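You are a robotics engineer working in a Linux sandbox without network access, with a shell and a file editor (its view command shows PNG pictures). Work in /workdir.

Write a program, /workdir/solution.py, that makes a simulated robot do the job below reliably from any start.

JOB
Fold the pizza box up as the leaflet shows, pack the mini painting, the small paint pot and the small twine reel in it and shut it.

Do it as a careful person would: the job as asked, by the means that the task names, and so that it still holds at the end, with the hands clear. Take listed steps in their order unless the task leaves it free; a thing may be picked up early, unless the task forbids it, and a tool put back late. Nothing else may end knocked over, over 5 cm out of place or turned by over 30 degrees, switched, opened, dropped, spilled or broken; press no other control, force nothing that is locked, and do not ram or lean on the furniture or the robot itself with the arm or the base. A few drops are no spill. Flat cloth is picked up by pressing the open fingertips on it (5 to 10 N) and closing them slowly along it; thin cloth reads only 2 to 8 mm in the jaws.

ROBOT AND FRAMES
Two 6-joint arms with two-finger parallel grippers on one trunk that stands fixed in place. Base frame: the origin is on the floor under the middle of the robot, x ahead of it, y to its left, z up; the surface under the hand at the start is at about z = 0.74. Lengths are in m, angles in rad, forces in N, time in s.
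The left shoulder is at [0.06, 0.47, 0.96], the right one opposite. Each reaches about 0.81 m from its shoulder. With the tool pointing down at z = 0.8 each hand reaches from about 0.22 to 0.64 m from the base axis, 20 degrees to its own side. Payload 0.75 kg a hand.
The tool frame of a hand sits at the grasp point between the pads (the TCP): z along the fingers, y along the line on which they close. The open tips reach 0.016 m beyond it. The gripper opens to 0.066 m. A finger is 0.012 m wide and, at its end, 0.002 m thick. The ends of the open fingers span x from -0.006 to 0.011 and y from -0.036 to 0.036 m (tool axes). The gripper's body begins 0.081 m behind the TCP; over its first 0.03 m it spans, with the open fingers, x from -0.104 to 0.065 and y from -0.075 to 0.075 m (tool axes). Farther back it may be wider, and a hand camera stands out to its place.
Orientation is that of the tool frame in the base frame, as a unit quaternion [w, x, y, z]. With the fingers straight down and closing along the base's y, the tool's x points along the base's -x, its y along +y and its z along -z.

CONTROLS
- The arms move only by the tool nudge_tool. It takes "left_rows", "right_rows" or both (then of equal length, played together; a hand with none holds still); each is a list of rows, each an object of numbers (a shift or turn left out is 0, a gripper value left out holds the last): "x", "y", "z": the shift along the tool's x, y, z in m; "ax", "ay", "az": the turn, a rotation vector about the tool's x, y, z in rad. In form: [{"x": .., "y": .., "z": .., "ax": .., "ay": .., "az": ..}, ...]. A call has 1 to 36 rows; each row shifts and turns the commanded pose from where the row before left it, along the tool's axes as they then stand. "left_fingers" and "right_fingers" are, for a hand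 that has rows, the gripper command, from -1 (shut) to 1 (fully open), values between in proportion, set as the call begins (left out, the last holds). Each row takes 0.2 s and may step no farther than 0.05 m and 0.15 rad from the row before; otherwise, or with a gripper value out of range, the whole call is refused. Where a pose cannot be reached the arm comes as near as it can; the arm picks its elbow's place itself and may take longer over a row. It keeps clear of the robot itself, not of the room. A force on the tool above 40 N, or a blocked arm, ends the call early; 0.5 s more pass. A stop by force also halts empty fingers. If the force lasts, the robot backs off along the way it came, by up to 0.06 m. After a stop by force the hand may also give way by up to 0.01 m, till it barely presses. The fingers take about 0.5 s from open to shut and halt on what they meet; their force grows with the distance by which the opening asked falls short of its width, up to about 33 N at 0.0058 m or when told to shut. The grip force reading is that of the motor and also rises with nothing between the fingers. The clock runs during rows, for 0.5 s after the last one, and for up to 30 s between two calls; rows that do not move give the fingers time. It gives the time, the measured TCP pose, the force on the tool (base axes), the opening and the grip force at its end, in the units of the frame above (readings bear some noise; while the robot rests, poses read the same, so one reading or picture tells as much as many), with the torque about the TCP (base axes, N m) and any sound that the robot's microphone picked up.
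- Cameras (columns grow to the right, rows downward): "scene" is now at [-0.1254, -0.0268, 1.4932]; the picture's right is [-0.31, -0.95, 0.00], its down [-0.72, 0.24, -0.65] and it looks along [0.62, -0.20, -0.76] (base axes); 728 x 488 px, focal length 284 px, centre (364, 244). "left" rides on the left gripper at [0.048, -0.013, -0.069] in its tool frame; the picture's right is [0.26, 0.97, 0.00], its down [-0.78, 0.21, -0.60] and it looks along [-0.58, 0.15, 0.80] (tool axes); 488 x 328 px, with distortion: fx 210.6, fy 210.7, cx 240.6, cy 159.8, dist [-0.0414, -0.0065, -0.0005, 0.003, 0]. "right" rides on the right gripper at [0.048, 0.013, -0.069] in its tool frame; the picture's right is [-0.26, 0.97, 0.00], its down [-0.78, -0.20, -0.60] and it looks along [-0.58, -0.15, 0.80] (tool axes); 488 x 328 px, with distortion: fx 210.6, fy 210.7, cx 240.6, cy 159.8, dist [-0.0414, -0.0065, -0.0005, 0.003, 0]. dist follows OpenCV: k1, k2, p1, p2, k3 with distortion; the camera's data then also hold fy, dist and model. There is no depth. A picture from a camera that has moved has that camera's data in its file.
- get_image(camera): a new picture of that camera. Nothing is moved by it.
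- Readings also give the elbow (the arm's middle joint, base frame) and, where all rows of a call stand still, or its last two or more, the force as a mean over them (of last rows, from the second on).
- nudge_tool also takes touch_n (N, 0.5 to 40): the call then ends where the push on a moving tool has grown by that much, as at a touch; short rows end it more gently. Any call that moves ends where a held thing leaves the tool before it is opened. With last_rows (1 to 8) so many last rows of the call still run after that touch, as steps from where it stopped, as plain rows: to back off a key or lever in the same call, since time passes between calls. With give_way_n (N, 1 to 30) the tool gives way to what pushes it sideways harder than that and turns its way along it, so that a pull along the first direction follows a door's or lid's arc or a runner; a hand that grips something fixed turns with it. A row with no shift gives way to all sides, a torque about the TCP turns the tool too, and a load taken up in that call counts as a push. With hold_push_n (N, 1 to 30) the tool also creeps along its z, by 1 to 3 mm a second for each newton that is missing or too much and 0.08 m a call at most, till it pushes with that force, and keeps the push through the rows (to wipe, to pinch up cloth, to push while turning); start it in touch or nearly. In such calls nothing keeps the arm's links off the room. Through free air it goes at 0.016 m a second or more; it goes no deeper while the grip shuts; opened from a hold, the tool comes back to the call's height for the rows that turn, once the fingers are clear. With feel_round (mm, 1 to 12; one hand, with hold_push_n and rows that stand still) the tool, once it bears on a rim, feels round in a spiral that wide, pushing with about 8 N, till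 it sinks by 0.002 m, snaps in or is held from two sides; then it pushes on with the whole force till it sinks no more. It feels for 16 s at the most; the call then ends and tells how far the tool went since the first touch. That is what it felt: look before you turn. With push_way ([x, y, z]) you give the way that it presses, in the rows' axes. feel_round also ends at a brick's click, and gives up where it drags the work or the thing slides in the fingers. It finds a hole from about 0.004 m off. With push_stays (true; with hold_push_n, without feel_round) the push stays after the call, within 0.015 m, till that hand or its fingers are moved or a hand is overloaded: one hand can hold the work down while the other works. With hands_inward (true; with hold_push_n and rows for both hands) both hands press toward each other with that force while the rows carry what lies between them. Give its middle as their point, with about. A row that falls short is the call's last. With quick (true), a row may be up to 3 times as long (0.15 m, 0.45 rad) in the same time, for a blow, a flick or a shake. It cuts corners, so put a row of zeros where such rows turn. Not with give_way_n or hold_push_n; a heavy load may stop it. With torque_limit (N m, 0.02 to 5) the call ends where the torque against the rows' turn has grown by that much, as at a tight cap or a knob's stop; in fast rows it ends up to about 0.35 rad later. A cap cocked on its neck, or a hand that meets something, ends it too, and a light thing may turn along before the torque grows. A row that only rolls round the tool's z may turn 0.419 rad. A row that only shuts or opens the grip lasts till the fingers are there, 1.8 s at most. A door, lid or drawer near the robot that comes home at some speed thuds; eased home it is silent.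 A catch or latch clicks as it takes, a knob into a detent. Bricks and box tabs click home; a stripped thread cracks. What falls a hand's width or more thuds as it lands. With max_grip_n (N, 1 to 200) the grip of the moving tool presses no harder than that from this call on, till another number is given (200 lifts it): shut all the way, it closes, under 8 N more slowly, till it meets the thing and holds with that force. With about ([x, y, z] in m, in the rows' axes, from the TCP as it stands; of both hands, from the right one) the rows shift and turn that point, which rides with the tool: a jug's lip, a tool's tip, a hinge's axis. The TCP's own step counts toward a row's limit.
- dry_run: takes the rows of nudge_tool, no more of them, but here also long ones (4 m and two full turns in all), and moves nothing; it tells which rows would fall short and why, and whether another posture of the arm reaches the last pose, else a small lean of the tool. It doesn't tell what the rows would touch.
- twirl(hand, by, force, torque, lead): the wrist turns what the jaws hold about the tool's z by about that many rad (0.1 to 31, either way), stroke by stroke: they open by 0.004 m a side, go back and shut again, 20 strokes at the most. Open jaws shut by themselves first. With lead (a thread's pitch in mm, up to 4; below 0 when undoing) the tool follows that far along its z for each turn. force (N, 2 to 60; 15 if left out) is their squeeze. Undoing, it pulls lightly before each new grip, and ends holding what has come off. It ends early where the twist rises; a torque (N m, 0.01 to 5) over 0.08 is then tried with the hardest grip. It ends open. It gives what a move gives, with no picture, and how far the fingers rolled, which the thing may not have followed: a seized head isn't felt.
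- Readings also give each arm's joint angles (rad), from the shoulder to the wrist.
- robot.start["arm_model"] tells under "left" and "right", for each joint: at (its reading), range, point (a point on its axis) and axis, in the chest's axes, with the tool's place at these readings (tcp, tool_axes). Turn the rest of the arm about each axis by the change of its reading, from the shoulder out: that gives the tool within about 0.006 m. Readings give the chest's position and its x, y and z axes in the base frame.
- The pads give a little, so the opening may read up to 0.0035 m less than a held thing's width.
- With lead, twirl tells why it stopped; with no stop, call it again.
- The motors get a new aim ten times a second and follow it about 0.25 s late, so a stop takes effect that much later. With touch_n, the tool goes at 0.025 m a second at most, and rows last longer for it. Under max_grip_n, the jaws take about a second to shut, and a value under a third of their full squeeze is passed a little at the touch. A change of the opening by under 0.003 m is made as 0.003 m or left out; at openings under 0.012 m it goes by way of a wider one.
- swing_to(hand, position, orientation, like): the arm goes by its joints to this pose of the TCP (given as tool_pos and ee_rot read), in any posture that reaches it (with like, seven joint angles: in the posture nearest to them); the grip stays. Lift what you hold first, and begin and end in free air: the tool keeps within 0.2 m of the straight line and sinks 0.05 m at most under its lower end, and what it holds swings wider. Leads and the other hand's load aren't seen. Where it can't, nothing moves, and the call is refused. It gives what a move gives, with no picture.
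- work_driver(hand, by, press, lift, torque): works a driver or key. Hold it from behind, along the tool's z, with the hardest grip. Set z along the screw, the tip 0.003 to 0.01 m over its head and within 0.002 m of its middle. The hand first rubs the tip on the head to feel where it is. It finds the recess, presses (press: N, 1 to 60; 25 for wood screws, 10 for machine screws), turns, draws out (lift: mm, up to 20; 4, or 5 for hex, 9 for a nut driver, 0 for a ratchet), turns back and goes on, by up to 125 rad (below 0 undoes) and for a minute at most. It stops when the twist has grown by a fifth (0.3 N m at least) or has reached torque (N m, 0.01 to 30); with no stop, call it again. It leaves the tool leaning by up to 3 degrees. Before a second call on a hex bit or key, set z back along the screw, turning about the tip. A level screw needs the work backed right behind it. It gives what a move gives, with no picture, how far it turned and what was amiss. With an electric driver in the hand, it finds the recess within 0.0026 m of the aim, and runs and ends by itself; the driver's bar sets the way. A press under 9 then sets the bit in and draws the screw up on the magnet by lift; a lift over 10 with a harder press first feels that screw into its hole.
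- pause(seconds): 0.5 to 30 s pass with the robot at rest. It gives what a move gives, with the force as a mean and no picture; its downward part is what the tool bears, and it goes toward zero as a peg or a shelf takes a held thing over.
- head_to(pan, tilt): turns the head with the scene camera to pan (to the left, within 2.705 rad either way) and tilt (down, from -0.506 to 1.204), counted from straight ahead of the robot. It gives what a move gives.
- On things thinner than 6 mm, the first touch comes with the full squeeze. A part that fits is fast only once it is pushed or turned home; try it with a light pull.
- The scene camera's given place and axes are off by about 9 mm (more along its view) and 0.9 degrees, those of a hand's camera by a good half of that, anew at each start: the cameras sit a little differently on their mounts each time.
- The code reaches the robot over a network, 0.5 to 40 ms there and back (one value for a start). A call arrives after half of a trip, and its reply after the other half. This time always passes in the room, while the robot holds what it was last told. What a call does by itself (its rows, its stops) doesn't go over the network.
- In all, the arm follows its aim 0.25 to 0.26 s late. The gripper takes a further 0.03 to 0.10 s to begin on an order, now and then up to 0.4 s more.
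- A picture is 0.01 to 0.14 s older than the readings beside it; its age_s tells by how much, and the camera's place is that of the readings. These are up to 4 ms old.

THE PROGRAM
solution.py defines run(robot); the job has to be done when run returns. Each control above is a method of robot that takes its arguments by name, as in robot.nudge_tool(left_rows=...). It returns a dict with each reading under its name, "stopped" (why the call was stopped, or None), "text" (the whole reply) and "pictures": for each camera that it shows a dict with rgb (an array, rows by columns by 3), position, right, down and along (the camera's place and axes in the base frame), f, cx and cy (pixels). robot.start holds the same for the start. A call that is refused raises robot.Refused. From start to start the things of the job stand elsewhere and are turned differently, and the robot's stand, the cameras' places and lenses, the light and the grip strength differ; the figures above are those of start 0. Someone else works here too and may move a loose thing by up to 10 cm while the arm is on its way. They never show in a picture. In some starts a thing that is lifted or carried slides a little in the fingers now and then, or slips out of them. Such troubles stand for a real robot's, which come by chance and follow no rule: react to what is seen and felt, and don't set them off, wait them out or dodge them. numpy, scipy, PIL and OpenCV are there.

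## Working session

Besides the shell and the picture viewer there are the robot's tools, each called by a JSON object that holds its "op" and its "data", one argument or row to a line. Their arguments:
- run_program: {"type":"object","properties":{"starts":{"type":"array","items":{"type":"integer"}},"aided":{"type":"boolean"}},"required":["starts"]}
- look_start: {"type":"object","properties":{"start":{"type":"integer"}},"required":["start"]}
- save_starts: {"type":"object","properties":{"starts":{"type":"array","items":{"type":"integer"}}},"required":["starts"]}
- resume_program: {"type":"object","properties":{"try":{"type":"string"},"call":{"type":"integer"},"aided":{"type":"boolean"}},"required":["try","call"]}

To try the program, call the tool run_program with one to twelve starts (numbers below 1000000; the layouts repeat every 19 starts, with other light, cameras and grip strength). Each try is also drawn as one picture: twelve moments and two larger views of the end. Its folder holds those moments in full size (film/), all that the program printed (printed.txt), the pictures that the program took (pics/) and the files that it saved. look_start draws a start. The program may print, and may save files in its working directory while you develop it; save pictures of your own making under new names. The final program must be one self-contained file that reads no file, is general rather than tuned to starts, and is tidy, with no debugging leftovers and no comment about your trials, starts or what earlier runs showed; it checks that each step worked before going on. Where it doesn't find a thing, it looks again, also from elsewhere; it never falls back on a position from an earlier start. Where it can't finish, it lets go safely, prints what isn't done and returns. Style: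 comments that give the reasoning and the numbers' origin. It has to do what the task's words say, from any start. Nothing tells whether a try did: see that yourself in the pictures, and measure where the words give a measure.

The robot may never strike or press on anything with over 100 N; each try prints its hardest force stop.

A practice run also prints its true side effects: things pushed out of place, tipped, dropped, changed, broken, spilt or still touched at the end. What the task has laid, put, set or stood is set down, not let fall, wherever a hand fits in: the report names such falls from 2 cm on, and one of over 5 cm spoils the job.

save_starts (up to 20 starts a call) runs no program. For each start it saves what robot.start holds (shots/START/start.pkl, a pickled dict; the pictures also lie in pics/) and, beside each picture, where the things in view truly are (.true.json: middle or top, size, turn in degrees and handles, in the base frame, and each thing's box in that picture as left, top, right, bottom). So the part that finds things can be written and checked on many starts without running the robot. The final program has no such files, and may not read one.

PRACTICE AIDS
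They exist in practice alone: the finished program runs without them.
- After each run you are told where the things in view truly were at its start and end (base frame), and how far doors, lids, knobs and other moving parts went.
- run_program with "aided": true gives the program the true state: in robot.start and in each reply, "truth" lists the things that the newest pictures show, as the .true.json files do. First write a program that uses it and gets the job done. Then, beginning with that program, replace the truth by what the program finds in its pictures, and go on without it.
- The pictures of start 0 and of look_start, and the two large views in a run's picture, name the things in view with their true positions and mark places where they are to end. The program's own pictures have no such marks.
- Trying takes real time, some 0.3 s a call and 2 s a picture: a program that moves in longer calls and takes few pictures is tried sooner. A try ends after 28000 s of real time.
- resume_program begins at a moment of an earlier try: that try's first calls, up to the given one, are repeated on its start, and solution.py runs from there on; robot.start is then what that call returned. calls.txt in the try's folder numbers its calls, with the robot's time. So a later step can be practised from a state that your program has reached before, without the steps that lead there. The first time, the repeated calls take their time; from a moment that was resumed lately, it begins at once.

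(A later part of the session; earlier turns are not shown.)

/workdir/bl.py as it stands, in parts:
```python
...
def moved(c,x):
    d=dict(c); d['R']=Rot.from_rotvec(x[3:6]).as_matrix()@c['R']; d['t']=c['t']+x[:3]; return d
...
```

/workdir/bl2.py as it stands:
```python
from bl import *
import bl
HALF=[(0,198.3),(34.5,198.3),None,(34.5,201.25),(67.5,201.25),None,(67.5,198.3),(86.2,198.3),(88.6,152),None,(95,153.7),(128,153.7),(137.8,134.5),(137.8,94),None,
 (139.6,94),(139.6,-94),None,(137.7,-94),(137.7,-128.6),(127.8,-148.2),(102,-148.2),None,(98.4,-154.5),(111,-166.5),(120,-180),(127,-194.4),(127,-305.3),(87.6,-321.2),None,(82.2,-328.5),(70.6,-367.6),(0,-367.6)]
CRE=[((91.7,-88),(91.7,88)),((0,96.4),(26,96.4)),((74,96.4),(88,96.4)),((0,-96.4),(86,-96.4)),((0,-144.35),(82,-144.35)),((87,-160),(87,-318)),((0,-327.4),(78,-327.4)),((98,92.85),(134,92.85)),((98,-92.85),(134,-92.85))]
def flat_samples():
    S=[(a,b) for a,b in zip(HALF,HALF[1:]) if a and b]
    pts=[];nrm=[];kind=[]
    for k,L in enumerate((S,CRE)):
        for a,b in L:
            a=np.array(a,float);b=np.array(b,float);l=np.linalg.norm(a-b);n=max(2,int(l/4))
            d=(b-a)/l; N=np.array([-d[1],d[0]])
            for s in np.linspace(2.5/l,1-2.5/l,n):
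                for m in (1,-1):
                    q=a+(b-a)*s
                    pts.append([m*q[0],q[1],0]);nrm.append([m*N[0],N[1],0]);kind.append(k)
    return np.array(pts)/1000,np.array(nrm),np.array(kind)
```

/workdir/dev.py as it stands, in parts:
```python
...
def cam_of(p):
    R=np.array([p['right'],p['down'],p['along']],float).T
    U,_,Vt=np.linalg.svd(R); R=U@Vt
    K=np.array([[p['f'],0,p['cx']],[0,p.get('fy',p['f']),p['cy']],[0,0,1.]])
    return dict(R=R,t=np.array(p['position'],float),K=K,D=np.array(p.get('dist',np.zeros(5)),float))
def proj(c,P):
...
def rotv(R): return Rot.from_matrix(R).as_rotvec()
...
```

{"op": "run_program", "data": {
  "starts": [12]
}}

```text
start 12: the program ran to its end; ended at 93 s after 50 calls; force stops 0; side effects: none; picture: runs/006_start12/film.png
truly, at the start (base frame, m): pizza box middle [0.368, -0.109, 0.741], turned 165.0 degrees; mini painting middle [0.455, 0.193, 0.752], turned -92.0 degrees; pizza box inside top [0.367, -0.11, 0.743], turned 165.0 degrees; small paint pot middle [0.365, 0.197, 0.754], turned -92.0 degrees; small twine reel middle [0.288, 0.199, 0.754], turned -92.0 degrees; pizza box right side middle [0.256, -0.079, 0.741], turned to 0.0 degrees (shut 90.0, open 0.0); pizza box right front ear middle [0.287, 0.039, 0.741], turned to -0.0 degrees (shut 90.0, open 0.0); pizza box front wall middle [0.399, 0.008, 0.741], turned to -0.0 degrees (shut 90.0, open 0.0); pizza box right back ear middle [0.226, -0.196, 0.741], turned to 0.0 degrees (shut 90.0, open 0.0); pizza box wall top middle [0.406, 0.034, 0.741], turned to -0.0 degrees (shut 90.0, open 0.0); pizza box inner wall middle [0.412, 0.06, 0.741], turned to 0.0 degrees (shut 90.0, open 0.0); pizza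 box back wall middle [0.337, -0.226, 0.741], turned to -0.0 degrees (shut 90.0, open 0.0); pizza box left side middle [0.48, -0.138, 0.741], turned to 0.0 degrees (shut 90.0, open 0.0); pizza box left front ear middle [0.511, -0.02, 0.741], turned to -0.0 degrees (shut 90.0, open 0.0); pizza box left back ear middle [0.449, -0.255, 0.741], turned to 0.0 degrees (shut 90.0, open 0.0); kit tray middle [0.375, 0.196, 0.745], turned -92.0 degrees
truly, at the end (base frame, m): pizza box middle [0.368, -0.109, 0.741], turned 165.0 degrees; mini painting middle [0.455, 0.193, 0.752], turned -92.0 degrees; pizza box inside top [0.367, -0.11, 0.743], turned 165.0 degrees; small paint pot middle [0.365, 0.197, 0.754], turned -92.0 degrees; small twine reel middle [0.288, 0.199, 0.754], turned -92.0 degrees; pizza box wall top middle [0.406, 0.034, 0.741], turned to -0.0 degrees (shut 90.0, open 0.0); pizza box inner wall middle [0.412, 0.06, 0.741], turned to 0.0 degrees (shut 90.0, open 0.0); pizza box front wall middle [0.399, 0.008, 0.741], turned to -0.0 degrees (shut 90.0, open 0.0); pizza box right front ear middle [0.287, 0.039, 0.741], turned to -0.0 degrees (shut 90.0, open 0.0); pizza box right side middle [0.256, -0.079, 0.741], turned to 0.0 degrees (shut 90.0, open 0.0); pizza box back wall middle [0.337, -0.226, 0.741], turned to -0.0 degrees (shut 90.0, open 0.0); pizza box left side middle [0.48, -0.138, 0.741], turned to 0.0 degrees (shut 90.0, open 0.0); pizza box right back ear middle [0.226, -0.196, 0.741], turned to 0.0 degrees (shut 90.0, open 0.0); kit tray middle [0.375, 0.196, 0.745], turned -92.0 degrees; pizza box left back ear middle [0.449, -0.255, 0.741], turned to 0.0 degrees (shut 90.0, open 0.0); pizza box left front ear middle [0.511, -0.02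, 0.741], turned to -0.0 degrees (shut 90.0, open 0.0)
truly, parts that move: pizza box right side turns from 90 (shut) to 0 (open) degrees: 0 at the start, 0 to 0 on the way, 0 at the end; pizza box right front ear turns from 90 (shut) to 0 (open) degrees: -0 at the start, -0 to -0 on the way, -0 at the end; pizza box front wall turns from 90 (shut) to 0 (open) degrees: -0 at the start, -0 to -0 on the way, -0 at the end; pizza box right back ear turns from 90 (shut) to 0 (open) degrees: 0 at the start, 0 to 0 on the way, 0 at the end; pizza box wall top turns from 90 (shut) to 0 (open) degrees: -0 at the start, -0 to -0 on the way, -0 at the end; pizza box inner wall turns from 90 (shut) to 0 (open) degrees: 0 at the start, 0 to 0 on the way, 0 at the end; pizza box back wall turns from 90 (shut) to 0 (open) degrees: -0 at the start, -0 to -0 on the way, -0 at the end; pizza box left side turns from 90 (shut) to 0 (open) degrees: 0 at the start, 0 to 0 on the way, 0 at the end
[-0.5302 -0.0762  1.6936  0.      1.5242 -0.5302]
[-0.5302 -0.0762  1.6936  0.      1.5242 -0.5302]
[ 1.0787  0.4313  1.3472 -0.0014  1.3782  1.075 ]
[-0.5302 -0.0762  1.6936  0.      1.5242 -0.5302]
[ 1.0787  0.4313  1.3472 -0.0014  1.3782  1.075 ]
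[-0.5302 -0.0762  1.6936  0.      1.5242 -0.5302]
[ 1.0787  0.4313  1.3472 -0.0014  1.3782  1.075 ]
[-0.5302 -0.0762  1.6936  0.      1.5242 -0.5302]
[ 1.0787  0.4313  1.3472 -0.0014  1.3782  1.075 ]
[-0.5302 -0.0762  1.6936  0.      1.5242 -0.5302]
[ 1.0787  0.4313  1.3472 -0.0014  1.3782  1.075 ]
[-0.5302 -0.0762  1.6936  0.      1.5242 -0.5302]
[ 1.0787  0.4313  1.3472 -0.0014  1.3782  1.075 ]
[0.8789 0.4881 1.5963 0.     1.0573 0.8789]
[-0.5968  0.2097  2.0585 -1.242   0.7336  1.8979]
[0.8789 0.4881 1.5963 0.     1.0573 0.8789]
[ 0.8789  0.4881  1.5963  0.      1.0573 -0.6919]
[0.8789 0.4881 1.5963 0.     1.0573 2.4497]
[ 0.8789  0.4881  1.5963  0.      1.0573 -3.0481]
[ 0.8789  0.4881  1.5963  0.      1.0573 -0.6919]
[0.8789 0.4881 1.5963 0.     1.0573 2.4497]
[-0.3835  0.0415  2.1682 -1.1187  0.9104  1.9113]
[0.8789 0.4881 1.5963 0.     1.0573 0.8789]
[-0.7701  0.6472  1.4111 -0.5878  1.1181  1.7714]
```

```bash
cd /workdir; python3 -c "
import cv2,glob,numpy as np
fs=sorted(glob.glob('runs/006_start12/pics/*left.png'))
ims=[cv2.resize(cv2.imread(f)[::-1,::-1],None,fx=1.33,fy=1.33,interpolation=cv2.INTER_CUBIC) for f in fs[-9:]]
cv2.imwrite('tmp/a.png',np.vstack([np.hstack(ims[i*3:i*3+3]) for i in range(3)]))
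"
```

```text
(no output)
```

View /workdir/tmp/a.png

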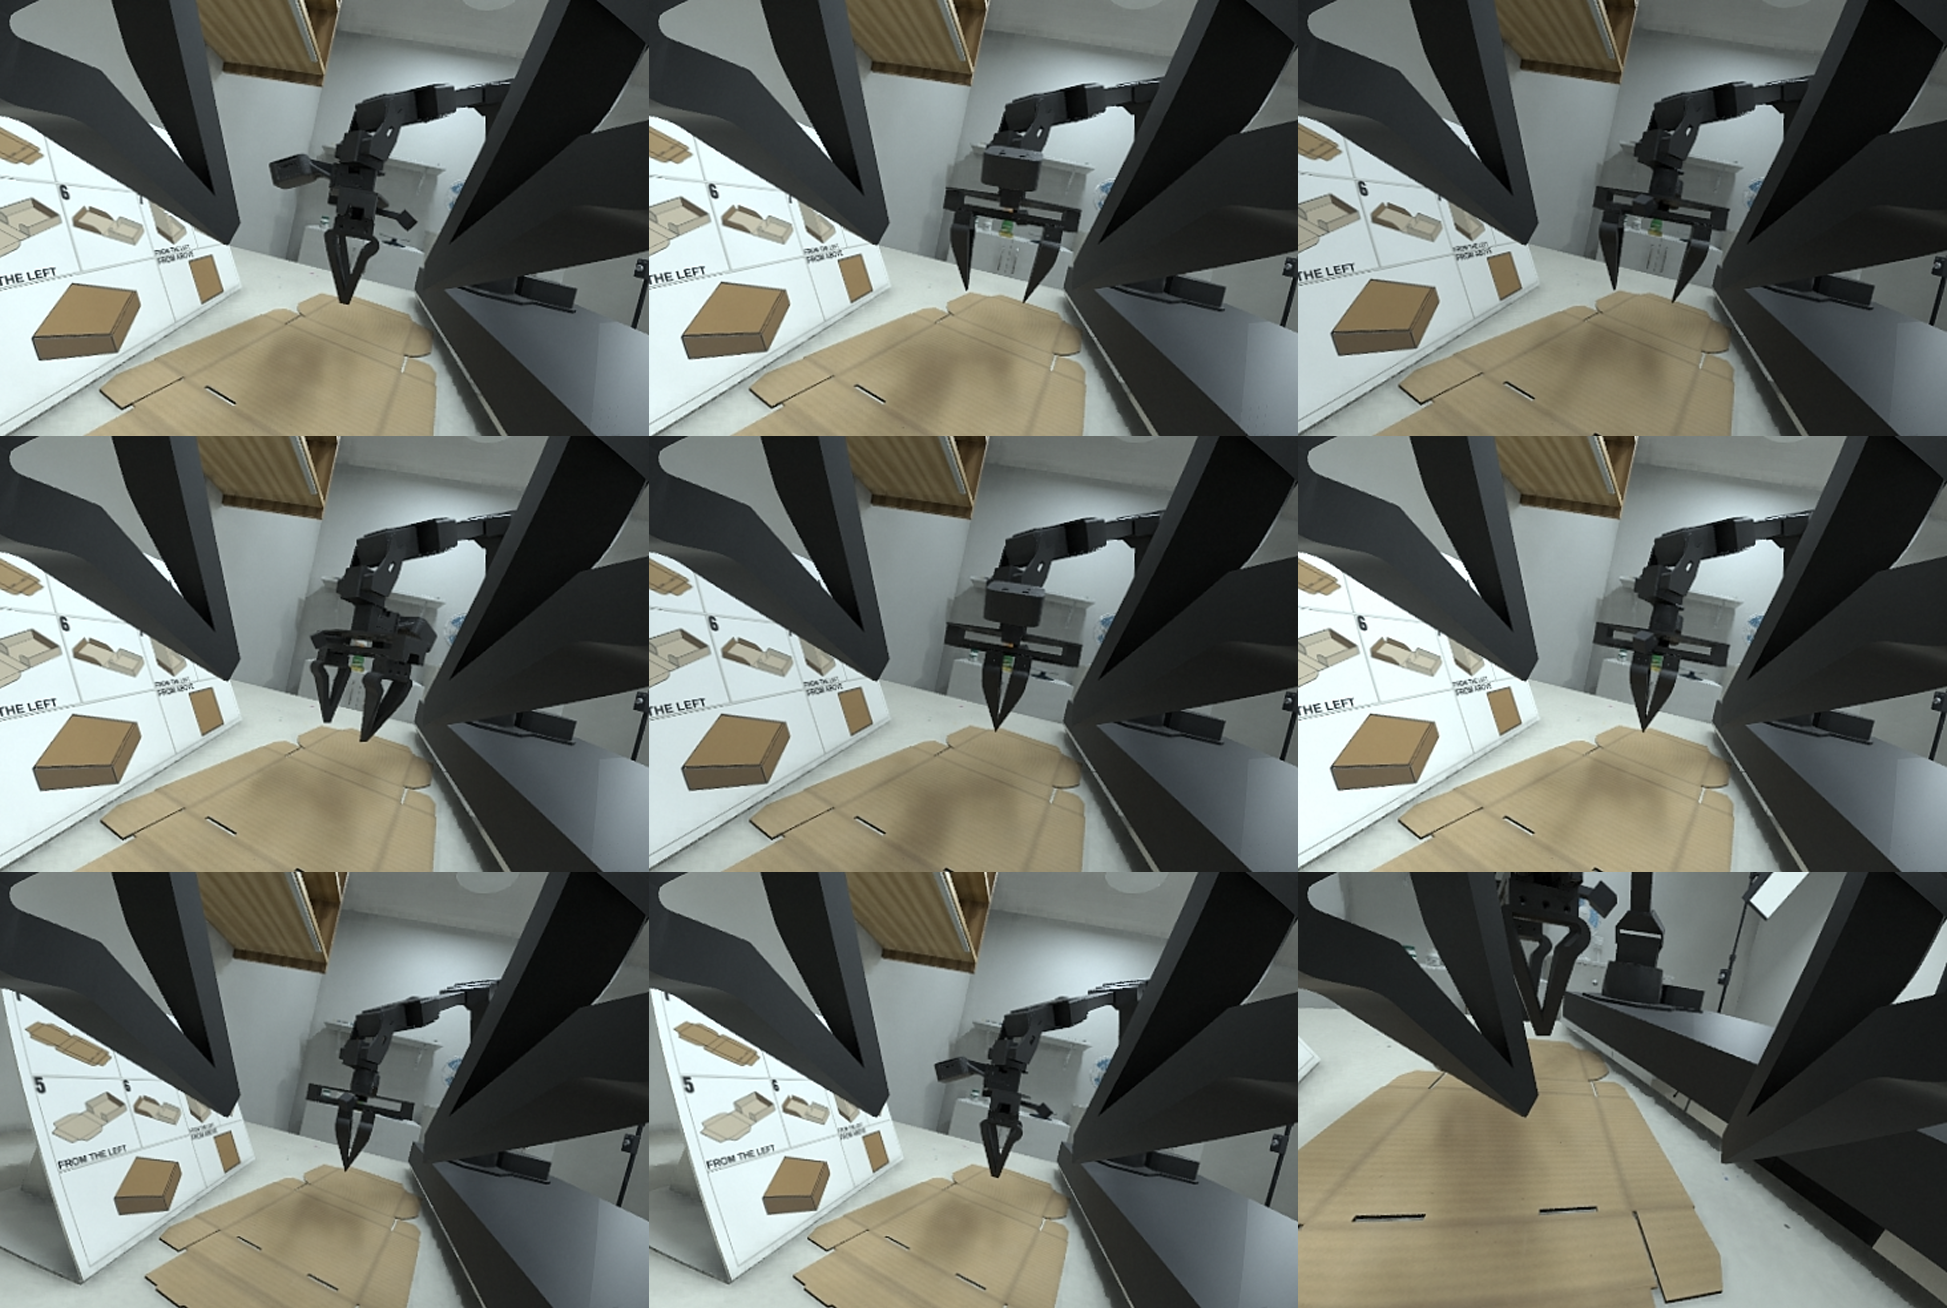

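```bash
cd /workdir; cat > t5.py <<'EOF'
from bl2 import *
log=pickle.load(open('runs/006_start12/log.pkl','rb'))
ims={'left':[],'right':[]}
for i,r in enumerate(log[1:26],1):
    for h,p in r['pictures'].items():
        print(h,log[i-1][h+'_width'],end='; ')
        im=p['rgb'][...,::-1].astype(float)
        im=(255*(im/255)**0.55).astype(np.uint8)
        ims[h].append(im)
out=[]
for h in ims:
    row=[]
    for k in (0,2,4):
        c=cv2.resize(ims[h][k][70:230,130:350],None,fx=3,fy=3,interpolation=cv2.INTER_CUBIC); row.append(c)
    out.append(np.hstack(row))
big=np.hstack([cv2.resize(ims[h][0],None,fx=2,fy=2,interpolation=cv2.INTER_CUBIC) for h in ims])
big=np.pad(big,((0,0),(0,1980-big.shape[1]),(0,0)))
cv2.imwrite('tmp/a.png',np.vstack(out+[big]))
EOF
python3 t5.py
```

```text
left 0.066; right 0.066; left 0.0499; right 0.0499; left 0.0329; right 0.0329; left 0.0161; right 0.0161; left 0.0; right 0.0; left 0.066; right 0.066; 
```

View /workdir/tmp/a.png

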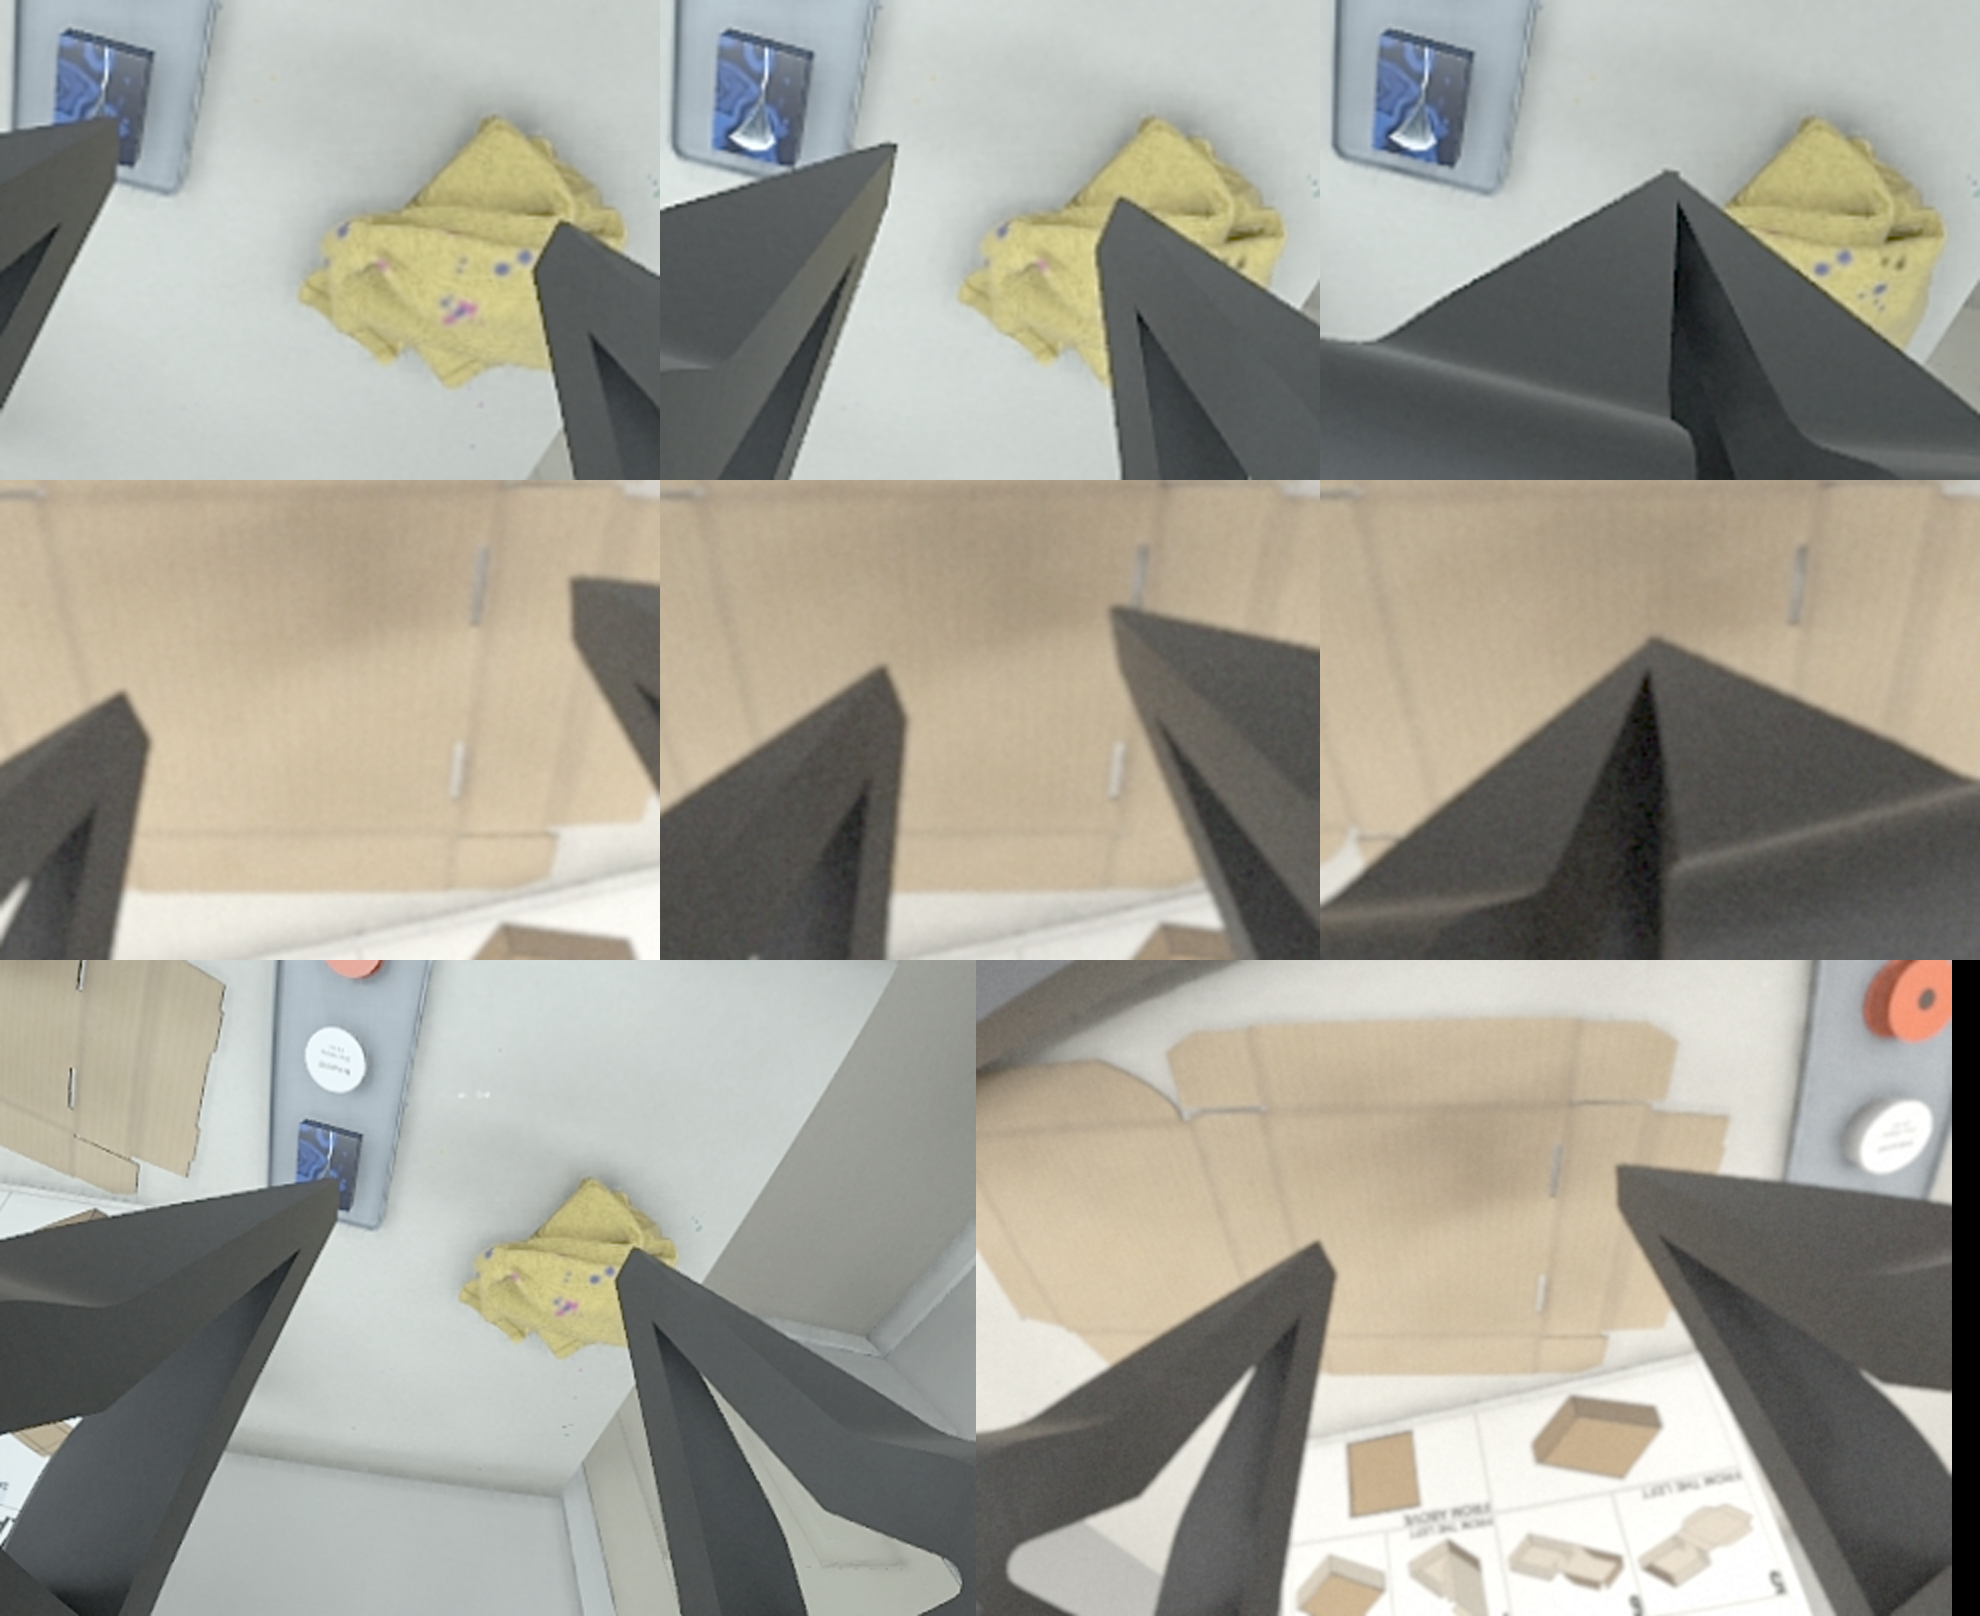

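```bash
cd /workdir; cat > t6.py <<'EOF'
from bl2 import *
sets=[]
log=pickle.load(open('runs/006_start12/log.pkl','rb'))
def toolcam(h,rd,p):
    R0=q2R(rd[h+'_ee_rot']);c=cam_of(p)
    return dict(c,R=R0.T@c['R'],t=R0.T@(c['t']-rd[h+'_tool_pos']))
NOM={}
for h in ('left','right'):
    cs=[]
    for s in range(19):
        st=pickle.load(open(f'shots/{s}/start.pkl','rb')); cs.append(toolcam(h,st,st['pictures'][h]))
    NOM[h]=dict(cs[0],R=Rot.from_matrix([c['R'] for c in cs]).mean().as_matrix(),t=np.mean([c['t'] for c in cs],0))
    print(h,NOM[h]['t'].round(5),np.std([c['t'] for c in cs],0),rotv(NOM[h]['R']),'\n',NOM[h]['R'].T)
    sets.append((h,[(r['pictures'][h]['rgb'],log[i-1][h+'_width']) for i,r in enumerate(log[1:26],1) if h in r['pictures'] and log[i-1][h+'_width']>0.03]))
    for s in range(19):
        st=pickle.load(open(f'shots/{s}/start.pkl','rb')); sets.append((h,[(st['pictures'][h]['rgb'],0.066)]))
# geometry: A(3) outer +x corner, B(3) inner -x corner, A2 inner +x corner, directions
def lines(g,w):
    A=g[0:3];B=g[3:6];A2=np.array([g[0],g[4],g[2]]);Ae=np.array([g[6],g[7],-0.02]);Be=np.array([g[8],g[9],-0.02])
    P=[];T=[];S=[]
    for s in (1,-1):
        m=np.array([1,s,1]);off=np.array([0,s*w/2,0])
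        for a,b,lo,hi,n,sg in((Ae,A,0.1,0.92,10,1),(A2,B,0.2,0.8,6,1),(B,Be,0.08,0.9,10,1)):
            for t in np.linspace(lo,hi,n):
                P.append((a+(b-a)*t)*m+off);T.append((b-a)*m/np.linalg.norm(b-a));S.append(s)
    return np.array(P),np.array(T),np.array(S)
def meas(lum,c,P,T,S,rng):
    a=proj(c,P);t=proj(c,P+T*0.001)-a;t/=np.linalg.norm(t,axis=1,keepdims=True)
    n=np.stack([t[:,1],-t[:,0]],1)*-S[:,None]
    s=np.arange(-rng-2,rng+2.01,0.5);X=a[:,None]+n[:,None]*s[None,:,None]
    L=sum(map_coordinates(lum,[X[...,1]+k*t[:,1:2],X[...,0]+k*t[:,0:1]],order=1,mode='nearest') for k in (-1,0,1))/3
    g=(L[:,6:-2]-L[:,2:-6])*(L[:,:-8]<90)
    i=np.clip(g.argmax(1),1,g.shape[1]-2); r=np.arange(len(i))
    g0,g1,g2=g[r,i-1],g[r,i],g[r,i+1]
    d=s[4:-4][i]+0.5*np.clip(0.5*(g0-g2)/np.minimum(g0-2*g1+g2,-1e-6),-1,1)
    return a+n*d[:,None],n,g1>15
g=np.array([0.008,0.001,0.016,-0.003,0,0.016,0.016,0.012,-0.012,0.002])
ms=np.zeros((len(sets),6))
lums=[[gaussian_filter(im.astype(np.float32).mean(-1),0.6) for im,w in L] for h,L in sets]
from scipy.sparse import lil_matrix
for rng in (25,15,8,4,2,2):
    M=[[meas(l,moved(NOM[h],m),*lines(g,w),rng) for l,(im,w) in zip(ll,L)] for (h,L),ll,m in zip(sets,lums,ms)]
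    def f(x):
        out=[];LL={}
        for j,(h,L) in enumerate(sets):
            m=x[10+6*j:16+6*j];c=moved(NOM[h],m)
            for (im,w),(mm,n,ok) in zip(L,M[j]):
                if w not in LL: LL[w]=lines(x[:10],w)[0]
                out.append((((proj(c,LL[w])-mm)*n).sum(1)*ok))
            out.append(np.r_[m[:3]/0.003,m[3:]/0.005]*0.3)
        return np.concatenate(out)
    x0=np.r_[g,ms.ravel()]
    sp=lil_matrix((len(f(x0)),len(x0)));k=0
    for j,(h,L) in enumerate(sets):
        n=52*len(L)+6;sp[k:k+n,:10]=1;sp[k:k+n,10+6*j:16+6*j]=1;k+=n
    s=least_squares(f,x0,jac_sparsity=sp,loss='soft_l1',f_scale=max(0.3,rng/8),x_scale=0.003,max_nfev=25)
    g=s.x[:10];ms=s.x[10:].reshape(-1,6)
    print(rng,np.median(np.abs(s.fun)),g*1000)
print(ms[:,:3].mean(0)*1000,ms[:,:3].std(0)*1000,np.degrees(ms[:,3:]).mean(0),np.degrees(ms[:,3:]).std(0))
for j in (0,20): print(ms[j,:3]*1000,np.degrees(ms[j,3:]))
ims=[]
for j in (0,1,20,21,5,25):
    h,L=sets[j];im=cv2.resize(L[0][0][...,::-1].copy(),None,fx=1.3,fy=1.3)
    for q in proj(moved(NOM[h],ms[j]),lines(g,0.066)[0]): cv2.circle(im,tuple(((q+.5)*1.3-.5).round().astype(int)),1,(0,0,255),-1)
    ims.append(im)
cv2.imwrite('tmp/a.png',np.vstack([np.hstack(ims[:3]),np.hstack(ims[3:])]))
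EOF
time python3 t6.py
```

```text
left [ 0.048  -0.0124 -0.0701] [0.0007 0.0007 0.0001] [-0.5443 -0.4178  1.2637] 
 [[ 0.2567  0.9665 -0.0006]
 [-0.7757  0.2057 -0.5967]
 [-0.5766  0.1536  0.8025]]
right [ 0.0478  0.0127 -0.0684] [0.0002 0.0002 0.0002] [-0.4479 -0.5818  1.7592] 
 [[-0.2558  0.9667 -0.    ]
 [-0.7761 -0.2054 -0.5962]
 [-0.5764 -0.1525  0.8028]]
25 0.17830619576780832 [  7.0409   1.4411  18.0063  -3.0959   0.4631  15.5699  15.3015  15.2535 -15.4774   3.7658]
15 0.09132025896145922 [  7.241    2.238   16.76    -2.5999   0.3494  17.1995  15.0294  17.0387 -15.3212   3.7102]
8 0.07722219994489092 [  7.3164   2.2756  16.7542  -2.5396   0.2745  16.8441  15.0462  17.1369 -15.3243   3.6914]
4 0.06686396471666131 [  7.4684   2.4089  16.0225  -2.2603   0.1087  16.0815  14.855   17.5319 -15.1109   3.6191]
2 0.06874311487087453 [  7.5327   2.4086  15.886   -2.1886   0.0975  15.9177  14.8794  17.5068 -14.9957   3.5991]
2 0.0683864315709256 [  7.5442   2.4091  15.8554  -2.1758   0.0964  15.8853  14.8824  17.5105 -14.9784   3.6001]
[ 0.1141  0.2177 -0.3951] [4.9048 2.9241 5.0992] [-0.1276 -0.0097  0.1243] [0.2676 0.2762 0.2779]
[ 0.7098 -1.2075  3.8496] [-0.1764  0.0404  0.3286]
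[-0.901  -1.7919  2.0921] [0.0077 0.1888 0.626 ]
real	0m8.974s
user	0m9.033s
sys	0m0.120s
```

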